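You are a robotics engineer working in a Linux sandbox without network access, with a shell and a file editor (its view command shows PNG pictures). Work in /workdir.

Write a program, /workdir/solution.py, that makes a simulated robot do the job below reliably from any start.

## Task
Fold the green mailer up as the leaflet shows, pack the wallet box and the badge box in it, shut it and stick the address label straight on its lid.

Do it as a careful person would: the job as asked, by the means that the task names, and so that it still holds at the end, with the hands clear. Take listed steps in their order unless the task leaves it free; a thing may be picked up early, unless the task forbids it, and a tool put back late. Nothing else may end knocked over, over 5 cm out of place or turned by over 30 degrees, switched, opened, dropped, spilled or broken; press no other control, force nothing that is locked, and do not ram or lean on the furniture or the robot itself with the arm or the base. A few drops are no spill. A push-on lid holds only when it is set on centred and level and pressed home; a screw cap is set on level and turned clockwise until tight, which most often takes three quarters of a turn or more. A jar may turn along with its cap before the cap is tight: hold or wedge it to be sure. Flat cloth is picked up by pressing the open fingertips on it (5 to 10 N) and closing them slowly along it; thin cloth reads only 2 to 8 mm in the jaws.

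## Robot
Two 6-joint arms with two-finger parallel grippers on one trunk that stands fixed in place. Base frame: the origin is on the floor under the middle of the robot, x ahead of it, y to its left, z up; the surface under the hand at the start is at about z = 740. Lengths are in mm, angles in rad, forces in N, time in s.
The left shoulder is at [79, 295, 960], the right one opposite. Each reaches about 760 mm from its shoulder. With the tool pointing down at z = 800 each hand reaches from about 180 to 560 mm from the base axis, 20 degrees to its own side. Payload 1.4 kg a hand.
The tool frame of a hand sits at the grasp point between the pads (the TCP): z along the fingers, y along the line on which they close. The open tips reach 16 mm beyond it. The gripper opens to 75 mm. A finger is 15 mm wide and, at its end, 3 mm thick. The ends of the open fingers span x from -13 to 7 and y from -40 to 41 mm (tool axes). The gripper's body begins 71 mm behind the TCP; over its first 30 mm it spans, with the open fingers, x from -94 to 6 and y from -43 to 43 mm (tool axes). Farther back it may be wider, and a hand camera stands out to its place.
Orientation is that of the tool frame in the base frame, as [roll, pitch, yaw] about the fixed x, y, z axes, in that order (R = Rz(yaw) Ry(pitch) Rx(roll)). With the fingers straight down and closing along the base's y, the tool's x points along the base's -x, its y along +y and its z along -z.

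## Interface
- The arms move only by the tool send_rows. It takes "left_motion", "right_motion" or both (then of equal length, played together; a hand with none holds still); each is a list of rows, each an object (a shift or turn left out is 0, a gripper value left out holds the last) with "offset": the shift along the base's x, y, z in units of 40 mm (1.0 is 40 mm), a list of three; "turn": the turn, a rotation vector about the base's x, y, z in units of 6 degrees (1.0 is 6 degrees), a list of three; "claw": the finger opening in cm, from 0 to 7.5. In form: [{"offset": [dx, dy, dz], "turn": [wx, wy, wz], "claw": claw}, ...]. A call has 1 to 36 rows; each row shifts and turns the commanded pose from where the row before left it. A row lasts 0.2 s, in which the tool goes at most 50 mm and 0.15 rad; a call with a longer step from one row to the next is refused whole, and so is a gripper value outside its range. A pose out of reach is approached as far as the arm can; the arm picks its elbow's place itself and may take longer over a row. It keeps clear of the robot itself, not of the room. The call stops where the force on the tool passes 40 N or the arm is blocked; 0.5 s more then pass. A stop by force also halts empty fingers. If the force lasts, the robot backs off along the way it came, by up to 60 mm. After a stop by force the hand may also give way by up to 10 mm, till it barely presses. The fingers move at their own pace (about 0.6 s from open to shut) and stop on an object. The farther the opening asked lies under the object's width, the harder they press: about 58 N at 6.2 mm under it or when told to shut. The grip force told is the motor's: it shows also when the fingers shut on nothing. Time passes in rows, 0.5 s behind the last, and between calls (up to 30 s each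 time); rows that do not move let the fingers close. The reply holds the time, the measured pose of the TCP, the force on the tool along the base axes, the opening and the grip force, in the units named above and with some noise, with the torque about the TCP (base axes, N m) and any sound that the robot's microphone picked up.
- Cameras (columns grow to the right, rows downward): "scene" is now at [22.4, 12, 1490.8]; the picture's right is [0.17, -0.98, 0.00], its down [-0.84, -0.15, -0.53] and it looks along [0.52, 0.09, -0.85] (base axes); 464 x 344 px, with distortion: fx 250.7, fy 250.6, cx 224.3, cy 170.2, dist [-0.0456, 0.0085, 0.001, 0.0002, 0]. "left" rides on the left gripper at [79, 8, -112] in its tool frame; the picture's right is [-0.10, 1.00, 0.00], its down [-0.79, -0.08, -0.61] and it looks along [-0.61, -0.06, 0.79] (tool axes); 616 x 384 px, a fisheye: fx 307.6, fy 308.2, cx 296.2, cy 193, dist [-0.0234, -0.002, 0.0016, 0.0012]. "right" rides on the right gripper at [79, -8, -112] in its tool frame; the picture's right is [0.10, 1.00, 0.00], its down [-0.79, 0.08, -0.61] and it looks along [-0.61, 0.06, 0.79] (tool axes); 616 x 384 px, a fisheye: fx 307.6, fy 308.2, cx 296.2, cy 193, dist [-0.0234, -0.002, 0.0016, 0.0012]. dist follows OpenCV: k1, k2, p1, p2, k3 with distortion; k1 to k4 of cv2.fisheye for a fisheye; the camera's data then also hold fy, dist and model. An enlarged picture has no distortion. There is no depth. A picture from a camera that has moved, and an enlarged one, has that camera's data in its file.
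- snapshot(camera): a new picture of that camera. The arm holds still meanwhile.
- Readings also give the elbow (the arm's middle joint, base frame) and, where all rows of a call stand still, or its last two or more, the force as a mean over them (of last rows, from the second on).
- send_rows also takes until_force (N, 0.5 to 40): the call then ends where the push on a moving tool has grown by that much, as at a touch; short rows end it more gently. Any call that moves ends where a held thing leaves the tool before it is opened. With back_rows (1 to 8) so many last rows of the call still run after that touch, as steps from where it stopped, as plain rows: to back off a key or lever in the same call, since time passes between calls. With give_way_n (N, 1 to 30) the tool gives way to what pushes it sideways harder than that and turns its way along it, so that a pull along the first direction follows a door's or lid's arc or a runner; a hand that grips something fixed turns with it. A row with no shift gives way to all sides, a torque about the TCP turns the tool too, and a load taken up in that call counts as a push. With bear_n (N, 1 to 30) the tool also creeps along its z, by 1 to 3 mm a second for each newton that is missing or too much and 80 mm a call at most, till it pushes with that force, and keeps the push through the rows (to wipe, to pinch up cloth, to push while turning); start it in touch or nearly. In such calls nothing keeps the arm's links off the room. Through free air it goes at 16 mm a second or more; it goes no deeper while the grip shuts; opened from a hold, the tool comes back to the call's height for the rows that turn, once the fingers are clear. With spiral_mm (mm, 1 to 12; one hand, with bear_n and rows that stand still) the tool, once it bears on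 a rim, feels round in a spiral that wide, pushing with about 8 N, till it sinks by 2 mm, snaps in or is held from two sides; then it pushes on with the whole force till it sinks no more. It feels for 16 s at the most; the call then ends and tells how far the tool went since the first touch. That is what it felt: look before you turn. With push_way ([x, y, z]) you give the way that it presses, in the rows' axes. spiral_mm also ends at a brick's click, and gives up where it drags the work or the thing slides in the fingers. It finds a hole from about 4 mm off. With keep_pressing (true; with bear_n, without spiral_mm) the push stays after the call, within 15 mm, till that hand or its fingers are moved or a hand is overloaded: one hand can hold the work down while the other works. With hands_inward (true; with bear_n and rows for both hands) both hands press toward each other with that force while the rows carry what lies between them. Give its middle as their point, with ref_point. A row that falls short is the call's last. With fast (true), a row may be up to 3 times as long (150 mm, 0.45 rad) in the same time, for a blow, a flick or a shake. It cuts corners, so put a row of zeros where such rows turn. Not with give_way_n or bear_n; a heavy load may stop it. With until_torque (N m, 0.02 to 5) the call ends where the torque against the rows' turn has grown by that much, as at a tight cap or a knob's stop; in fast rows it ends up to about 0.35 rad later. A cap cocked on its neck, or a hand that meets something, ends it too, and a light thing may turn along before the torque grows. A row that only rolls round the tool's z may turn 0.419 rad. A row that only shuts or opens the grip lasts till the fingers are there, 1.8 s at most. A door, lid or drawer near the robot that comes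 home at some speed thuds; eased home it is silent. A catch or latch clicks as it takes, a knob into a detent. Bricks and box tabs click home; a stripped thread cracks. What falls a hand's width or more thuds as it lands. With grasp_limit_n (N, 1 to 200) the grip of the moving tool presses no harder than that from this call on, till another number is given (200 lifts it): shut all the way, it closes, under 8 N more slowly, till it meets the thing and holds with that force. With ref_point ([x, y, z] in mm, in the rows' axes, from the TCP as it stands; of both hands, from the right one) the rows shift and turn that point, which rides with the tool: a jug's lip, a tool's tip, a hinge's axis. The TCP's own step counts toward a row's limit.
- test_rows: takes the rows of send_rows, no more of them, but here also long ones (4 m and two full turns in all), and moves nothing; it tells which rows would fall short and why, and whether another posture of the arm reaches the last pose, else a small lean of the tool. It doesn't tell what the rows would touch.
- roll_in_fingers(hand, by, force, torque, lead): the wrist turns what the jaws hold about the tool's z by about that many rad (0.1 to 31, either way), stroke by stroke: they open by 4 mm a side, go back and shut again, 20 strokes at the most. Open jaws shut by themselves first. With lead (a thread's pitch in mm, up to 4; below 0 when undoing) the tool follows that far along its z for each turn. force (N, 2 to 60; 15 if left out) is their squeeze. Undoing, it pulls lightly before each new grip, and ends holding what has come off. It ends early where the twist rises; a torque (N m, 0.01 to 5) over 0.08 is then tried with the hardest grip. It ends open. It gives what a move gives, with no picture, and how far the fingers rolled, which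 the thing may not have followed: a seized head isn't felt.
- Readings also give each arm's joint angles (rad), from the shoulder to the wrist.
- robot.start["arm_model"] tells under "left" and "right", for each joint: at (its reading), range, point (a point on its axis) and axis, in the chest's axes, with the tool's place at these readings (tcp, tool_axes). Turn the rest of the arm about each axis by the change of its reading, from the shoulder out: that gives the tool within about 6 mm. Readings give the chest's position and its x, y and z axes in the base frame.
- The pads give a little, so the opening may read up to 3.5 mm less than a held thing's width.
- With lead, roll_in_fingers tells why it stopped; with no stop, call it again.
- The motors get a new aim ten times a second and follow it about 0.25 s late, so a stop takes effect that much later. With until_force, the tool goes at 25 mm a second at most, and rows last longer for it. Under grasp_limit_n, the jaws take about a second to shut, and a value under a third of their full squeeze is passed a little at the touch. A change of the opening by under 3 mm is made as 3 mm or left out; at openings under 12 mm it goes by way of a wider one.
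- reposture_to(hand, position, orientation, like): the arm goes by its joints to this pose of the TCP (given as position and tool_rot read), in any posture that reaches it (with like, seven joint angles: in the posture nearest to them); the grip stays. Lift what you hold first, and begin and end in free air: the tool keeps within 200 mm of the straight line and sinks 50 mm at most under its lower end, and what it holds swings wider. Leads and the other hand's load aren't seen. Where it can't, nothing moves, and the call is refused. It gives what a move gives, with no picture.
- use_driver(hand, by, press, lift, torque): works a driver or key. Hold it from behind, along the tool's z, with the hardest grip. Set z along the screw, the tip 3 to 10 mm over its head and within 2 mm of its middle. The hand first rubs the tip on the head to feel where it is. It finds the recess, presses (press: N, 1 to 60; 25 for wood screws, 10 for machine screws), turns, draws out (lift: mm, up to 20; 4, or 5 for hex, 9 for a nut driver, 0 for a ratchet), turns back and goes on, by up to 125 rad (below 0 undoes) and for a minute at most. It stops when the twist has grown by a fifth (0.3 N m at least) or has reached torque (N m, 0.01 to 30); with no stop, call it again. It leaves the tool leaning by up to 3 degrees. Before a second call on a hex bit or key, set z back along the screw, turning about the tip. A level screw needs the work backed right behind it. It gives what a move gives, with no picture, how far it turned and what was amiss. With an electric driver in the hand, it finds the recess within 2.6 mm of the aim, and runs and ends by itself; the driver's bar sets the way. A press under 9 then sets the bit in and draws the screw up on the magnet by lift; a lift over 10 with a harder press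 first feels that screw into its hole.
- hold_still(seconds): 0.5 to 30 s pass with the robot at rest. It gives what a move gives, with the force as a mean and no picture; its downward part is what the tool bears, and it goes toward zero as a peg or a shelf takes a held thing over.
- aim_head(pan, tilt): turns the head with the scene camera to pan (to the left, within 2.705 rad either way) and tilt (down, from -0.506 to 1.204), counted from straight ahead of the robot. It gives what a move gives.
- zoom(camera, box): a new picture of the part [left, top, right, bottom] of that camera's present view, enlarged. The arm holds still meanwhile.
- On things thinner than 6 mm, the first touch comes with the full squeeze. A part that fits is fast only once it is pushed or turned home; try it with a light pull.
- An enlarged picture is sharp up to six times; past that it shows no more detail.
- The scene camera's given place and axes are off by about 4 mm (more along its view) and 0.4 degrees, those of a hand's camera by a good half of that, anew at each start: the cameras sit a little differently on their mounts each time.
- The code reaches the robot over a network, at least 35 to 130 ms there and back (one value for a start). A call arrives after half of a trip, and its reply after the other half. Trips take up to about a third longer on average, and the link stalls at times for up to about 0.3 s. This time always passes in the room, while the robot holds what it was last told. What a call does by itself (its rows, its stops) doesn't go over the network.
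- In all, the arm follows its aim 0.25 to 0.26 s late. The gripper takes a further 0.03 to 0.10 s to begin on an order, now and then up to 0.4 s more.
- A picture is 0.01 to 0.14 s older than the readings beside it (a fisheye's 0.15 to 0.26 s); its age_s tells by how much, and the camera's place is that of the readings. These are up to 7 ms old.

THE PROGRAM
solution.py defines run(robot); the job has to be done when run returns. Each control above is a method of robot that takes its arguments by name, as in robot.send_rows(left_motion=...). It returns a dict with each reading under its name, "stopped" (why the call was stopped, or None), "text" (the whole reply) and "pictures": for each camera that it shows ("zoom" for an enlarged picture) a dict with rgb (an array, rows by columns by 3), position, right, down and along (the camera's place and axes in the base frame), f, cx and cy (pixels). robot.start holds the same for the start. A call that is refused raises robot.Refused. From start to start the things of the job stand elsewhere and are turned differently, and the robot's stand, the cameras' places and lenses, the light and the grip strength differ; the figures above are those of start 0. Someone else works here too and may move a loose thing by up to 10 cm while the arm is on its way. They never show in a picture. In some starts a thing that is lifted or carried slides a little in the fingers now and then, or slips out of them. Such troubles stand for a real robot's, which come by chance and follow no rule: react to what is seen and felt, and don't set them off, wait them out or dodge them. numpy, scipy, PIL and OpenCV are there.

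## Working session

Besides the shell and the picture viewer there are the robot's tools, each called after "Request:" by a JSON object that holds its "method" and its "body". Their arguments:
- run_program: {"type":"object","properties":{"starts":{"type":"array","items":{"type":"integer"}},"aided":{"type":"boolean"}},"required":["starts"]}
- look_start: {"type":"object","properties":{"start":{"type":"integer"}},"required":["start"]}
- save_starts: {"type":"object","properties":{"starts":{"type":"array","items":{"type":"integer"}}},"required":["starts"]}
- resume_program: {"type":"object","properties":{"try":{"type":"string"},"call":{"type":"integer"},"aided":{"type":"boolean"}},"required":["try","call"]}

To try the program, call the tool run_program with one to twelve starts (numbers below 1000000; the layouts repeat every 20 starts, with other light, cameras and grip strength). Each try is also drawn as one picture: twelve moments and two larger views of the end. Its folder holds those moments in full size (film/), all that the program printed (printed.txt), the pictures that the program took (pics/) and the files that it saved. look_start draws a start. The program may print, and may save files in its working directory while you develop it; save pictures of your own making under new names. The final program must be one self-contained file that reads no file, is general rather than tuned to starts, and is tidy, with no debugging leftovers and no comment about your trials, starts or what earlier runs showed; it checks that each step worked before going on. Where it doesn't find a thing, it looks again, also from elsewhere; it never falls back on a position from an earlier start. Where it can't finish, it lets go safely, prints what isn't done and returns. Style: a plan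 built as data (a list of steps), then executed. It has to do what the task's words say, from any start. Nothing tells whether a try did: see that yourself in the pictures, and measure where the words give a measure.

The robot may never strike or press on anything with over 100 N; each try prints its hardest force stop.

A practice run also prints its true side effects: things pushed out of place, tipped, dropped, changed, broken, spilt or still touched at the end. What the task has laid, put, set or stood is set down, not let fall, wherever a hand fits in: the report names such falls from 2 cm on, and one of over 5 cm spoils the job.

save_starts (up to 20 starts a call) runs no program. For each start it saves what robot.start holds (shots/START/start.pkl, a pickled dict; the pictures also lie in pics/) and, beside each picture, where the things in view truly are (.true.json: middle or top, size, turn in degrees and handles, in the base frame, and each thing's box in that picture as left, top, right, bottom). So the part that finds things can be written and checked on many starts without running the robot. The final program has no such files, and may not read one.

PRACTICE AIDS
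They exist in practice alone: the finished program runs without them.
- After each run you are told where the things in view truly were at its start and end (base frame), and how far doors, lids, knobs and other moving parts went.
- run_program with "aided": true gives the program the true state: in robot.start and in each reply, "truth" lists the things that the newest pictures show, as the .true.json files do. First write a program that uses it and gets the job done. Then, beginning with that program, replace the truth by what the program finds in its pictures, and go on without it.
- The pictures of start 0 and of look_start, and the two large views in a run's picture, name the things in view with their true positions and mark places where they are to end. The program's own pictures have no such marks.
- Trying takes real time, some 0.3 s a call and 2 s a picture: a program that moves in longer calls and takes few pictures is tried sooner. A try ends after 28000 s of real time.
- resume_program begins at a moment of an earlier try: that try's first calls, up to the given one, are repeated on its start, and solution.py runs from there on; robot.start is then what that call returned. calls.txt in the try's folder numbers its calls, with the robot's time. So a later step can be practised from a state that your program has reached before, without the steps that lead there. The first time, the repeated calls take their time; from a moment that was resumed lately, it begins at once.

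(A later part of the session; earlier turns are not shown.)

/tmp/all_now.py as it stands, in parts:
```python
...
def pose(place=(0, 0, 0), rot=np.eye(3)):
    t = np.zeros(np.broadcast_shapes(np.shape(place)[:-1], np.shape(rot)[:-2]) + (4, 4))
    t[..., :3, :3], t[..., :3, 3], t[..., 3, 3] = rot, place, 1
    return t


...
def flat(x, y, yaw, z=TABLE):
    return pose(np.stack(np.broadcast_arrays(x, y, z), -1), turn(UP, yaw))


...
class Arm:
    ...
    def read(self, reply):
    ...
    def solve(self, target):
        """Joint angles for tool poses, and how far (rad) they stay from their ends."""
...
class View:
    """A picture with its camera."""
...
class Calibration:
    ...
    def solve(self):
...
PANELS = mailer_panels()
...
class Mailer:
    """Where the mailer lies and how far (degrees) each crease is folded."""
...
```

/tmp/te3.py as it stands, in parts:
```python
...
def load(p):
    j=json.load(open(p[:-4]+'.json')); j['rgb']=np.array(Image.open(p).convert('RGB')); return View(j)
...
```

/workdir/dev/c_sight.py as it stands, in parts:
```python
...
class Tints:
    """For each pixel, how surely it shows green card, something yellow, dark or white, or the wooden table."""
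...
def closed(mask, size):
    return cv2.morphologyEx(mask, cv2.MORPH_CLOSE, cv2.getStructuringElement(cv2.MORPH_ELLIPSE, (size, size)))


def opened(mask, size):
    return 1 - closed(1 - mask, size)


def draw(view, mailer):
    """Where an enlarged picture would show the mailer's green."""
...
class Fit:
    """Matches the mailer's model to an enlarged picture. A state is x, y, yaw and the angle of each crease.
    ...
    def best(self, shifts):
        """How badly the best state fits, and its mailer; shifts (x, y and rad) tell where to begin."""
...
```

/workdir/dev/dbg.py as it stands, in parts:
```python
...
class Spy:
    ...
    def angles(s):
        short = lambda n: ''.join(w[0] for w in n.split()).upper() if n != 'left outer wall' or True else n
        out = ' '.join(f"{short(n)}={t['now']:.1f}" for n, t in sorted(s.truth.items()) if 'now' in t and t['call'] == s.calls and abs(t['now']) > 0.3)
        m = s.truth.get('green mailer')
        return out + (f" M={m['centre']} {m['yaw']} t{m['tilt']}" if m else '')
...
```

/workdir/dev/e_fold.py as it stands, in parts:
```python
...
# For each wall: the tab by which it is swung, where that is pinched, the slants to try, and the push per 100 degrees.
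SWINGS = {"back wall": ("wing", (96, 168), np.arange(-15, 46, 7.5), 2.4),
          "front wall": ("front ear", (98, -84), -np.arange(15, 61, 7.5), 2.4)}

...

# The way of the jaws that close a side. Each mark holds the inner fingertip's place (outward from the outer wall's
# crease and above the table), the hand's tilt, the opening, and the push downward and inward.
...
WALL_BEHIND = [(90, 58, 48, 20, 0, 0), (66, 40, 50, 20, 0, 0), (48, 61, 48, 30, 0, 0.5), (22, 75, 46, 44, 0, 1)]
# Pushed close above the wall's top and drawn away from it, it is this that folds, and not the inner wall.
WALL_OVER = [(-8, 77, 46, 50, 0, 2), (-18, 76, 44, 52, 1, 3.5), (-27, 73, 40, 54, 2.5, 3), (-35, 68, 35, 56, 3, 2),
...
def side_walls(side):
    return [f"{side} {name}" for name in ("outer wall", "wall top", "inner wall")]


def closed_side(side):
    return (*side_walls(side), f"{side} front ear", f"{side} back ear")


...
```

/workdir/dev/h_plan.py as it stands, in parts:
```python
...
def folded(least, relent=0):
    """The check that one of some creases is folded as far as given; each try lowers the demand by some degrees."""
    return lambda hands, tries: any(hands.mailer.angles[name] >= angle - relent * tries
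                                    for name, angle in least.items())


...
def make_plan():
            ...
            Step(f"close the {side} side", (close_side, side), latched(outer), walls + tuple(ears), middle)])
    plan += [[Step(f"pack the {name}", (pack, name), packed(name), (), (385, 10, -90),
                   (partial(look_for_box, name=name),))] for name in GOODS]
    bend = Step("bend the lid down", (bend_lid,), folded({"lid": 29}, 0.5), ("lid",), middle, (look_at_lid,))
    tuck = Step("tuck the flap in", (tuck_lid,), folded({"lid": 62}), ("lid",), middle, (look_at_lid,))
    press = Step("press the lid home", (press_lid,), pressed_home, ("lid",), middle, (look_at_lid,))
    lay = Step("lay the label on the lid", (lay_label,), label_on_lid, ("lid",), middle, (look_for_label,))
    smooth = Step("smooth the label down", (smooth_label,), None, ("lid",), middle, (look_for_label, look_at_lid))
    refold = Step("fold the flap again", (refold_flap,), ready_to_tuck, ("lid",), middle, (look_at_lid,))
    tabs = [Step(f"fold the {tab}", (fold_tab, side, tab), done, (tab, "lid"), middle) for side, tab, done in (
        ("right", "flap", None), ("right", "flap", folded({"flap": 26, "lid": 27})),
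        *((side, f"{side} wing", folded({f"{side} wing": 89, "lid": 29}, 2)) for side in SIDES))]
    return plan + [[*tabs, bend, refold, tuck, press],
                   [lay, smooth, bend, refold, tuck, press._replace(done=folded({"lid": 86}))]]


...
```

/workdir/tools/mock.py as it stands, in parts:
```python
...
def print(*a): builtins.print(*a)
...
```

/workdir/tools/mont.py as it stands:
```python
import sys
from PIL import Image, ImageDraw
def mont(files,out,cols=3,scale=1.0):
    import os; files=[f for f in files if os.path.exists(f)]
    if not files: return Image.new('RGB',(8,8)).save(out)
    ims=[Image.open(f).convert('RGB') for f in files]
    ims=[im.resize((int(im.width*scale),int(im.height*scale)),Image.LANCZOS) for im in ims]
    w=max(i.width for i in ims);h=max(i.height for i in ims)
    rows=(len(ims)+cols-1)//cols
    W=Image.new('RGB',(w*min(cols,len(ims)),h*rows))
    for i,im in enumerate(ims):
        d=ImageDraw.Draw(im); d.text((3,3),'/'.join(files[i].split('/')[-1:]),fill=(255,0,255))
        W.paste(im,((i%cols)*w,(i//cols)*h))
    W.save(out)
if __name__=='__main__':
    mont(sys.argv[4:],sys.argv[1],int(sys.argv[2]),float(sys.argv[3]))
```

View /tmp/l906.png

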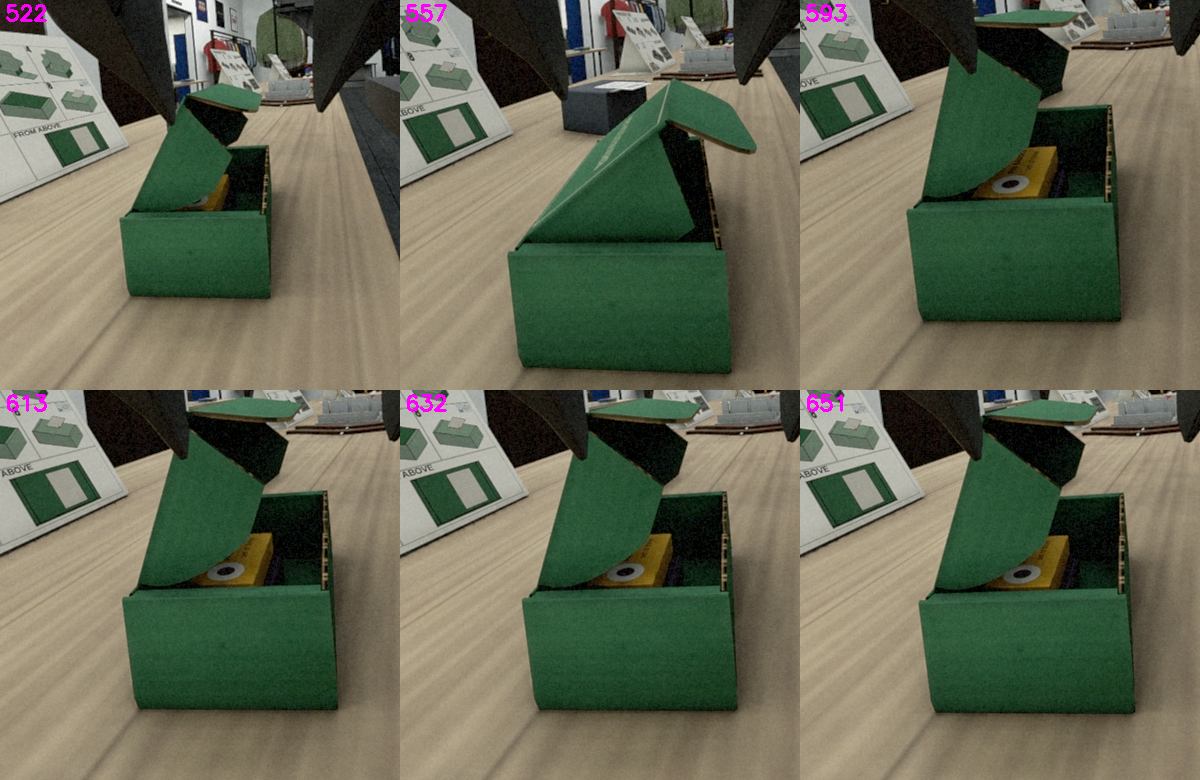

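```bash
cd /workdir; for d in runs/11[0-3]_* runs/120_*; do if grep -q "bend the lid" $d/log.txt 2>/dev/null; then echo -n "$(basename $d | sed 's/start//'): "; grep -E "^(== [0-9]+ (bend|fold the flap again|tuck|press|smooth|lay)|LID|PRINT)" $d/log.txt | awk '/^==/{s=1} s' | sed -E 's/^== [0-9]+ (fold the flap again|[a-z]+).*/\1/; s/^LID (.*) \[.*\] -?[0-9]+ .*/[\1]/; s/\[ *[0-9]+\. .*//; s/fold the flap again/refold/; s/(LW|RW|LIW|RIW|LWT|RWT|LOW|ROW|FW|BW|LFE|RFE|LBE|RBE)=[-0-9?()]+ ?//g' | tr '\n' ' ' | cut -c1-260; echo; fi; done
```

```text
110_400: bend [F=75(81)] bend [] bend [F=75(83)] bend [] PRINT STOPPED 4 tries to bend the lid down have failed 

110_403: bend [L=49] tuck [L=90] press [F=95(88)] lay smooth PRINT Trying to smooth the label down: a move was stopped in row 20 (right hand): the force on the tool passed its limit at 40 N (the readings are from after the stop); the commanded pose is now the measured 

110_404: bend [L=51(48) F=75(78)] tuck [] press [F=95(88)] lay PRINT Trying to lay the label on the lid: the label isn't where it was. lay PRINT Trying to lay the label on the lid: the label isn't where it was. lay PRINT Trying to lay the label on the lid: the label is

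110_407: bend [L=47] tuck [L=90] press [F=95(88)] lay smooth PRINT Trying to smooth the label down: a move was stopped in row 13 (left hand): the force on the tool passed its limit at 40 N (the readings are from after the stop); the commanded pose is now the measured o

110_408: bend [L=47] tuck [L=90 F=95(88)] press [F=95(88)] lay PRINT Trying to lay the label on the lid: a move was cut short, with the right hand out of reach, approached as far as the arm can: row 1 (row 1: the arm would meet the other arm; short by 24.0 mm and 0.0 r

110_409: bend [L=48(44) F=75(81)] tuck [L=90 F=95(88)] press [F=95(88)] lay smooth [] PRINT DONE 

110_412: bend [L=48] tuck [L=90] press [F=95(88)] lay PRINT Trying to lay the label on the lid: the label isn't between the fingers. lay PRINT Trying to lay the label on the lid: the label isn't where it was. PRINT STOPPED the label isn't to be seen 

110_415: bend [] bend [] bend [] bend [L=46] tuck [L=90] press [F=95(88)] lay smooth PRINT Trying to smooth the label down: a move was stopped in row 17 (right hand): the force on the tool passed its limit at 40 N (the readings are from after the stop); the commanded p

110_417: bend [L=48] tuck [L=90 F=95(88)] press [F=95(88)] lay smooth [] PRINT DONE 

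110_419: bend [L=49] tuck [L=90 F=95(88)] press [F=95(88)] lay smooth [] PRINT DONE 

111_500: bend [L=49] tuck [L=90] press [F=95(88)] lay smooth [] PRINT DONE 

111_501: bend [L=49(46)] tuck [L=90 F=95(89)] press [F=95(88)] lay smooth [] PRINT DONE 

111_502: bend [L=48] tuck [L=45 F=75(69)] tuck [L=46(53) F=75(56)] tuck [L=47(53) F=75(56)] tuck [L=47(53) F=75(56)] PRINT STOPPED 4 tries to tuck the flap in have failed 

111_504: bend [L=41(36) F=75(79)] tuck [L=90] press [F=95(88)] lay PRINT Trying to lay the label on the lid: the label isn't between the fingers. PRINT STOPPED the label isn't to be seen 

111_505: bend PRINT Trying to bend the lid down: a wing stands on its side wall. [] bend [L=51] tuck [L=50 F=70(58)] tuck [L=48(53) F=75(58)] tuck [L=54 F=75(58)] tuck [L=48(53) F=75(58)] PRINT STOPPED 4 tries to tuck the flap in have failed 

111_506: bend [L=47] tuck [L=49(53) F=74(60)] tuck [L=50(53) F=74(60)] tuck [L=48(53) F=75(60)] tuck [L=49(53) F=75(60)] PRINT STOPPED 4 tries to tuck the flap in have failed 

111_510: bend [L=45] tuck [L=90] press [F=95(88)] lay PRINT Trying to lay the label on the lid: the label isn't between the fingers. PRINT STOPPED the label isn't to be seen 

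111_511: bend [L=48] tuck [L=48(53) F=75(60)] tuck [L=48(53) F=75(60)] tuck [F=75(60)] tuck [L=90] press [F=95(88)] lay smooth [] PRINT DONE 

111_513: bend [] tuck [L=90] press [F=95(88)] lay smooth [] PRINT DONE 

111_514: bend [] tuck [L=90] press [F=95(88)] lay smooth [] PRINT DONE 

111_516: bend [L=49(45)] tuck [L=90] press [F=95(88)] lay smooth [] PRINT DONE 

111_518: bend [] tuck [L=90] press [F=95(88)] lay smooth [] PRINT DONE 

112_602: bend [L=52(45) F=58(71)] tuck PRINT Trying to tuck the flap in: the lid doesn't come down. [L=45 F=74] tuck [L=90] press [F=95(88)] lay smooth [] PRINT DONE 

112_603: bend [F=74(27)] tuck [L=48(54) F=58(33)] tuck [L=43(51) F=58(33)] tuck [F=74(30)] tuck [F=74(30)] PRINT STOPPED 4 tries to tuck the flap in have failed 

112_604: bend [L=50(43) F=58(74)] tuck PRINT Trying to tuck the flap in: the lid doesn't come down. [L=45 F=74] tuck PRINT Trying to tuck the flap in: the lid doesn't come down. [L=49(42) F=58(74)] tuck PRINT Trying to tuck the flap in: the lid doesn't come down. [L=44

112_605: bend PRINT Trying to bend the lid down: a wing stands on its side wall. [] bend [L=55(50) F=58(69)] tuck PRINT Trying to tuck the flap in: the lid doesn't come down. [L=51 F=74] tuck [L=90] press [F=95(88)] lay smooth [] PRINT DONE 

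112_606: bend [L=48] tuck [L=90 F=95(88)] press [F=95(88)] lay smooth [] PRINT DONE 

112_607: bend [L=49] tuck [L=90 F=95(88)] press [F=95(88)] lay smooth [] PRINT DONE 

112_608: bend [L=48] tuck [L=90 F=95(88)] press [F=95(88)] lay smooth PRINT Trying to smooth the label down: a move was cut short, with the right hand out of reach, approached as far as the arm can: row 9 (row 9: the arm would meet the other arm; short by 21.0 mm and 0

112_610: bend [L=46] tuck PRINT Trying to tuck the flap in: the lid doesn't come down. [L=45(42)] tuck PRINT Trying to tuck the flap in: the lid doesn't come down. [L=44] tuck PRINT Trying to tuck the flap in: the lid doesn't come down. [L=43] tuck PRINT Trying to tuck

112_611: bend [L=49(45)] tuck [L=90] press [F=95(88)] lay smooth [] PRINT DONE 

112_615: bend [F=74(66)] tuck PRINT Trying to tuck the flap in: the lid doesn't come down. [] tuck PRINT Trying to tuck the flap in: the lid doesn't come down. [] tuck PRINT Trying to tuck the flap in: the lid doesn't come down. [] tuck PRINT Trying to tuck the flap in

113_700: bend [L=48] tuck [L=90] press [F=95(88)] lay smooth [] PRINT DONE 

113_701: bend [L=48] tuck [L=90] press [F=95(88)] lay smooth [] PRINT DONE 

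113_702: bend [] tuck [L=90] press [F=95(88)] lay smooth [L=-24(92) F=25(88)] bend [L=90 F=95(89)] PRINT DONE 

113_704: bend [L=45] tuck [L=90] press [F=95(88)] lay smooth PRINT Trying to smooth the label down: a move was cut short, with the right hand out of reach, approached as far as the arm can: row 9 (row 9: the arm would meet the other arm; short by 21.0 mm and 0.052 rad.

113_705: bend PRINT Trying to bend the lid down: a wing stands on its side wall. [] bend [L=49(45)] tuck [L=55 F=57] refold [L=49 F=75] tuck [L=55 F=58] refold [L=54 F=75] tuck [L=55 F=58] tuck [L=55 F=58] PRINT STOPPED 4 tries to tuck the flap in have failed 

113_709: bend [L=45(42)] tuck [L=90] press [F=95(88)] lay smooth [] PRINT DONE 

113_710: bend [L=41(37)] tuck [L=90] press [F=95(88)] lay smooth [] PRINT DONE 

113_711: bend [L=48] tuck [L=90] press [F=95(88)] lay smooth [] PRINT DONE 

113_712: bend [L=49(44) F=72(79)] tuck [L=90 F=95(88)] press [F=95(88)] lay smooth [] PRINT DONE 

113_715: bend [L=49(46)] tuck [L=55 F=60] tuck [L=55 F=61] tuck [L=55 F=61] tuck [L=55 F=60] PRINT STOPPED 4 tries to tuck the flap in have failed 

113_719: bend [] tuck [L=55 F=56 ] refold [L=50 F=71 ] tuck [L=55 F=57 ] refold [L=51 F=71 ] tuck [L=55 F=56 ] refold [L=52 F=71 ] tuck [L=55 F=56 ] PRINT STOPPED 4 tries to tuck the flap in have failed 

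120_800: bend [] tuck [L=90] press [F=95(88)] lay smooth [] PRINT DONE 

120_802: bend [] tuck [] press [F=95(88)] lay smooth [] PRINT DONE 

120_805: bend [] tuck [] press [F=95(88)] lay PRINT Trying to lay the label on the lid: a move was stopped in row 6 (right hand): the held thing left the tool; the commanded pose is now the measured one. lay PRINT Trying to lay the label on the lid: the label isn't bet

120_806: bend [] tuck [L=90] press [F=95(88)] lay smooth [] PRINT DONE 

120_808: bend [F=65] tuck [L=90] press [F=95(88)] lay smooth [] PRINT DONE 

120_813: bend [F=76(79) ] tuck [L=90 ] press [F=95(88) ] lay smooth [] PRINT DONE 

120_815: bend [L=36(32) F=76] tuck [L=90] press [F=95(88)] lay smooth [] PRINT DONE 

120_816: bend PRINT Trying to bend the lid down: a wing stands on its side wall. [] bend [F=75] tuck [L=83(78)] press [F=95(88)] lay smooth [] PRINT DONE 

120_818: bend [] tuck [L=90] press [F=95(88)] lay smooth [] PRINT DONE 

120_819: bend [L=33(29) F=66 ] tuck [L=90 ] press [F=95(88) ] lay smooth [] PRINT DONE 
```

```bash
cd /workdir; cat > tools/env2.py <<'E'
import os,sys,pickle,json,time,glob,re
for _n in "a_core b_blank c_model c_sight c_things d_hands d_look e_fold e_move f_pack g_label h_plan".split():
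    exec(compile(open(f'/workdir/dev/{_n}.py').read(),_n,'exec'))
def loadview(f):
    v=View.__new__(View); v.__dict__.update(pickle.load(open(f,'rb'))); return v
def picview(f):
    d=json.load(open(f.replace('.png','.json'))); d['rgb']=cv2.imread(f)[:,:,::-1].copy(); return View(d)
SHUT={n:0 for n in PANELS}|{'front wall':90,'back wall':89}|{f'{s} {n}':a for s in ('left','right') for n,a in (('front ear',90),('back ear',90),('outer wall',89),('wall top',90),('inner wall',89),('wing',90))}
def align(view,m,free=('lid','flap')):
    """camera pose by 6-dof fit"""
    from scipy.optimize import least_squares
    t=Tints(view); seen=closed(np.maximum(t.green,0),15); P0=view.pose.copy()
    oth=closed(opened(np.clip(2*(t.yellow+t.dark+t.white),0,1),5),15); bare=1-cv2.dilate(oth,np.ones((3,3)))
    x=np.zeros(6+len(free)); sc=np.r_[1,1,1,.003,.003,.003,[1]*len(free)]
    def put(x):
        D=np.eye(4); D[:3,:3]=cv2.Rodrigues(x[3:6])[0]; D[:3,3]=x[:3]; view.pose=P0@D
        return m.folded({n:m.angles[n]+a for n,a in zip(free,x[6:])})
    def res(x,b):
        d=closed(draw(view,put(x)),15); e=max(1,int(b))
        return np.r_[cv2.GaussianBlur((d-seen)*bare,(0,0),b)[::e,::e].ravel()*e*.45,x[:3]/3,x[6:]/3]
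    for b in (24,24,12,6,3,3,1.5):
        for it in range(2):
            J=np.array([(res(x+d,b)-res(x-d,b))/(2*d.sum()) for d in np.diag(sc*b/2)])
            x=x-np.linalg.solve(J@J.T+np.diag(.05/(sc*b/2)**2),J@res(x,b))
    return put(x),x
def overlay(view,m):
    im=view.rgb[:,:,::-1].copy(); d=(closed(draw(view,m),3)>0.5).astype(np.uint8)
    cv2.drawContours(im,cv2.findContours(d,cv2.RETR_LIST,cv2.CHAIN_APPROX_NONE)[0],-1,(255,0,255),1); return im
def lidfit(view,m):
    shapes=[m.folded({"lid":l,"flap":f}) for l,f in ((46,74),(80,95))]; loose={"lid","flap"}
    return [Fit(view,s,loose,set(PANELS)-loose).best([(0,0,0)]) for s in shapes]
E
python3 - <<'E'
import cv2
im=cv2.imread('/workdir/runs/123_start908/film.png'); cv2.imwrite('/tmp/f908.png',im[600:1000,0:640])
E
cat > /tmp/t1.py <<'E'
exec(open('/workdir/tools/env2.py').read())
ims=[]
for f,pl,lid,flap in (('906/pics/593',(362,33,-79),15,78),('906/pics/613',(362,33,-79),16,78),('906/pics/651',(362,33,-79),16,78),('906/pics/557',(362,33,-79),55,70),('909/pics/786',(414,-3,-107),70,95)):
    v=picview(f'/workdir/runs/123_start{f}_zoom.png'); m=Mailer(flat(*pl),SHUT|{'lid':lid,'flap':flap})
    a,x=align(v,m); r=lidfit(v,m); b=min(r,key=lambda t:t[0])[1]
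    print(f,x.round(3),'aligned',round(a.angles['lid']),round(a.angles['flap']),'fits',[(round(c,3),round(k.angles['lid']),round(k.angles['flap'])) for c,k in r])
    v.mailer=(m.place,a.angles); pickle.dump(v.__dict__,open('/tmp/al_'+f.replace('/pics/','_')+'.view','wb'))
    ims.append(np.vstack([cv2.resize(cv2.rotate(overlay(v,k),cv2.ROTATE_180)[100:520,110:510],(256,270)) for k in (a,b)]))
cv2.imwrite('/tmp/o.png',np.hstack(ims))
E
cd /tmp; time python3 /tmp/t1.py
```

```text
906/pics/593 [ 3.220e+00 -1.628e+00 -4.225e+00  2.700e-02 -1.000e-03 -3.600e-02
  5.642e+00 -4.991e+00] aligned 21 73 fits [(np.float32(0.018), 21, 73), (np.float32(0.018), 21, 72)]
906/pics/613 [ 6.437e+00 -1.488e+00 -3.612e+00  2.900e-02 -7.000e-03 -4.600e-02
  7.323e+00 -2.707e+00] aligned 23 75 fits [(np.float32(0.014), 23, 75), (np.float32(0.013), 23, 75)]
906/pics/651 [ 7.402 -2.55  -3.199  0.025 -0.011 -0.044  7.773 -2.816] aligned 24 75 fits [(np.float32(0.013), 24, 75), (np.float32(0.013), 24, 75)]
906/pics/557 [  1.692  -2.273  -4.105   0.029   0.011  -0.035  -0.671 -10.346] aligned 54 60 fits [(np.float32(0.007), 55, 59), (np.float32(0.007), 55, 59)]
909/pics/786 [-3.7920e+00 -2.8320e+00 -1.3744e+01  3.2000e-02  8.0000e-03 -1.2900e-01
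  5.0870e+00  7.4200e-01] aligned 75 96 fits [(np.float32(0.009), 99, 74), (np.float32(0.009), 76, 99)]
real	1m11.050s
user	1m15.721s
sys	0m0.342s
```

View /tmp/o.png

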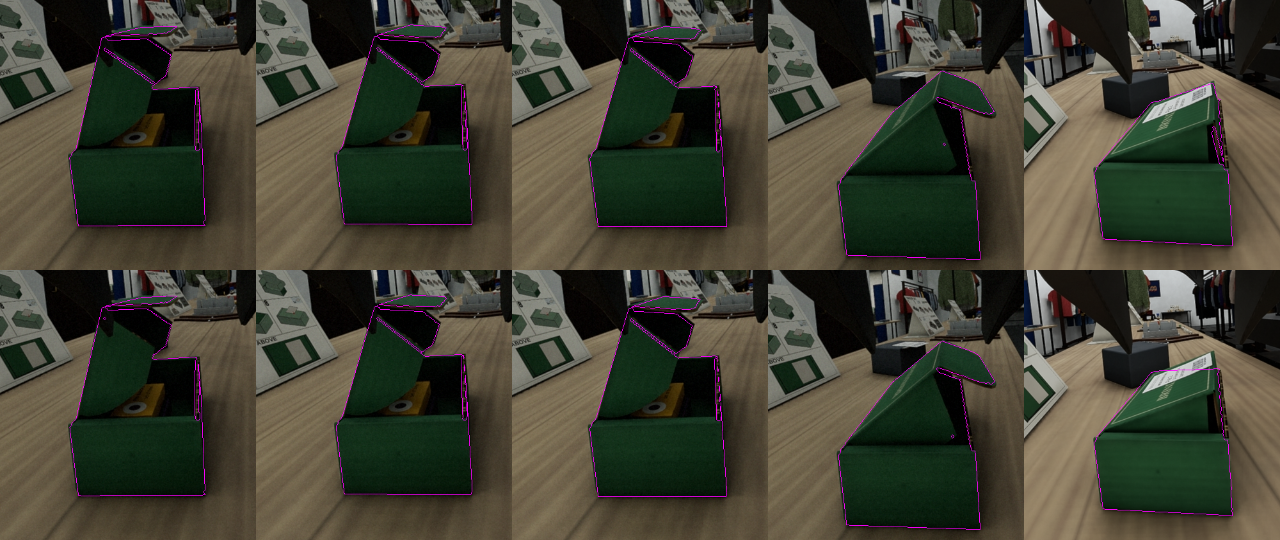

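View /tmp/f908.png

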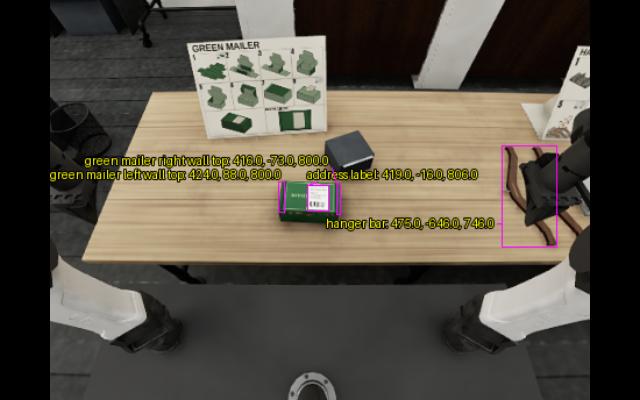

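```bash
cd /workdir/runs/123_start901/pics; ls *.png | tail -30 | tr '\n' ' '; python3 /workdir/tools/mont.py /tmp/m901.png 4 0.68 $(ls *_zoom.png | tail -16); cd ../..; for s in 900 902 903 904 905 907 908 909 910 911; do echo -n "$s: $(wc -l < 123_start$s/calls.txt) calls, $(tail -1 123_start$s/calls.txt | cut -d' ' -f2)s, hold_still: $(grep -c hold_still 123_start$s/calls.txt), hand pics: "; ls 123_start$s/pics/*_{left,right,scene}.png | xargs -n1 basename | sort | awk -F_ '$1>100{printf "%s%s ",$1,substr($2,1,1)}'; echo; done
```

```text
167_zoom.png 180_zoom.png 196_zoom.png 211_zoom.png 224_zoom.png 238_zoom.png 249_zoom.png 264_zoom.png 279_zoom.png 294_zoom.png 305_zoom.png 320_zoom.png 331_zoom.png 346_zoom.png 357_zoom.png 379_zoom.png 394_zoom.png 408_zoom.png 416_zoom.png 422_zoom.png 434_zoom.png 446_zoom.png 475_zoom.png 481_zoom.png 514_zoom.png 549_zoom.png 564_zoom.png 579_zoom.png 595_zoom.png 623_zoom.png 900: 610 calls, 2313.0s, hold_still: 30, hand pics: 460l 472l 561s 564l 590l 601l 610l 672l 
902: 672 calls, 2386.4s, hold_still: 29, hand pics: 507l 519l 615l 648l 658l 685l 705s 728s 732l 736r 
903: 685 calls, 2367.3s, hold_still: 29, hand pics: 517l 522s 525l 538l 629s 632l 664l 674l 685l 725s 749l 
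904: 701 calls, 2429.0s, hold_still: 30, hand pics: 513l 525l 618l 652l 663l 683s 692l 720s 737s 759s 763l 
905: 579 calls, 2068.0s, hold_still: 26, hand pics: 410l 423l 515l 548l 559l 570l 597s 614s 636s 640l 
907: 603 calls, 2262.4s, hold_still: 28, hand pics: 460l 473l 563s 566l 590l 601l 610l 641s 665l 
908: 631 calls, 2276.6s, hold_still: 29, hand pics: 408l 422l 516l 536l 540r 559l 578l 605l 610r 620l 631l 669s 693l 
909: 721 calls, 2600.2s, hold_still: 29, hand pics: 106s 108s 496s 556l 568l 665s 668s 671s 674l 679l 704l 714l 726l 785l 
910: 612 calls, 2157.0s, hold_still: 28, hand pics: 112s 114s 438l 450l 560s 563l 591l 601l 626l 671l 
911: 563 calls, 2041.2s, hold_still: 26, hand pics: 411l 424l 513s 516l 546l 556l 566l 595s 618s 622l 
```

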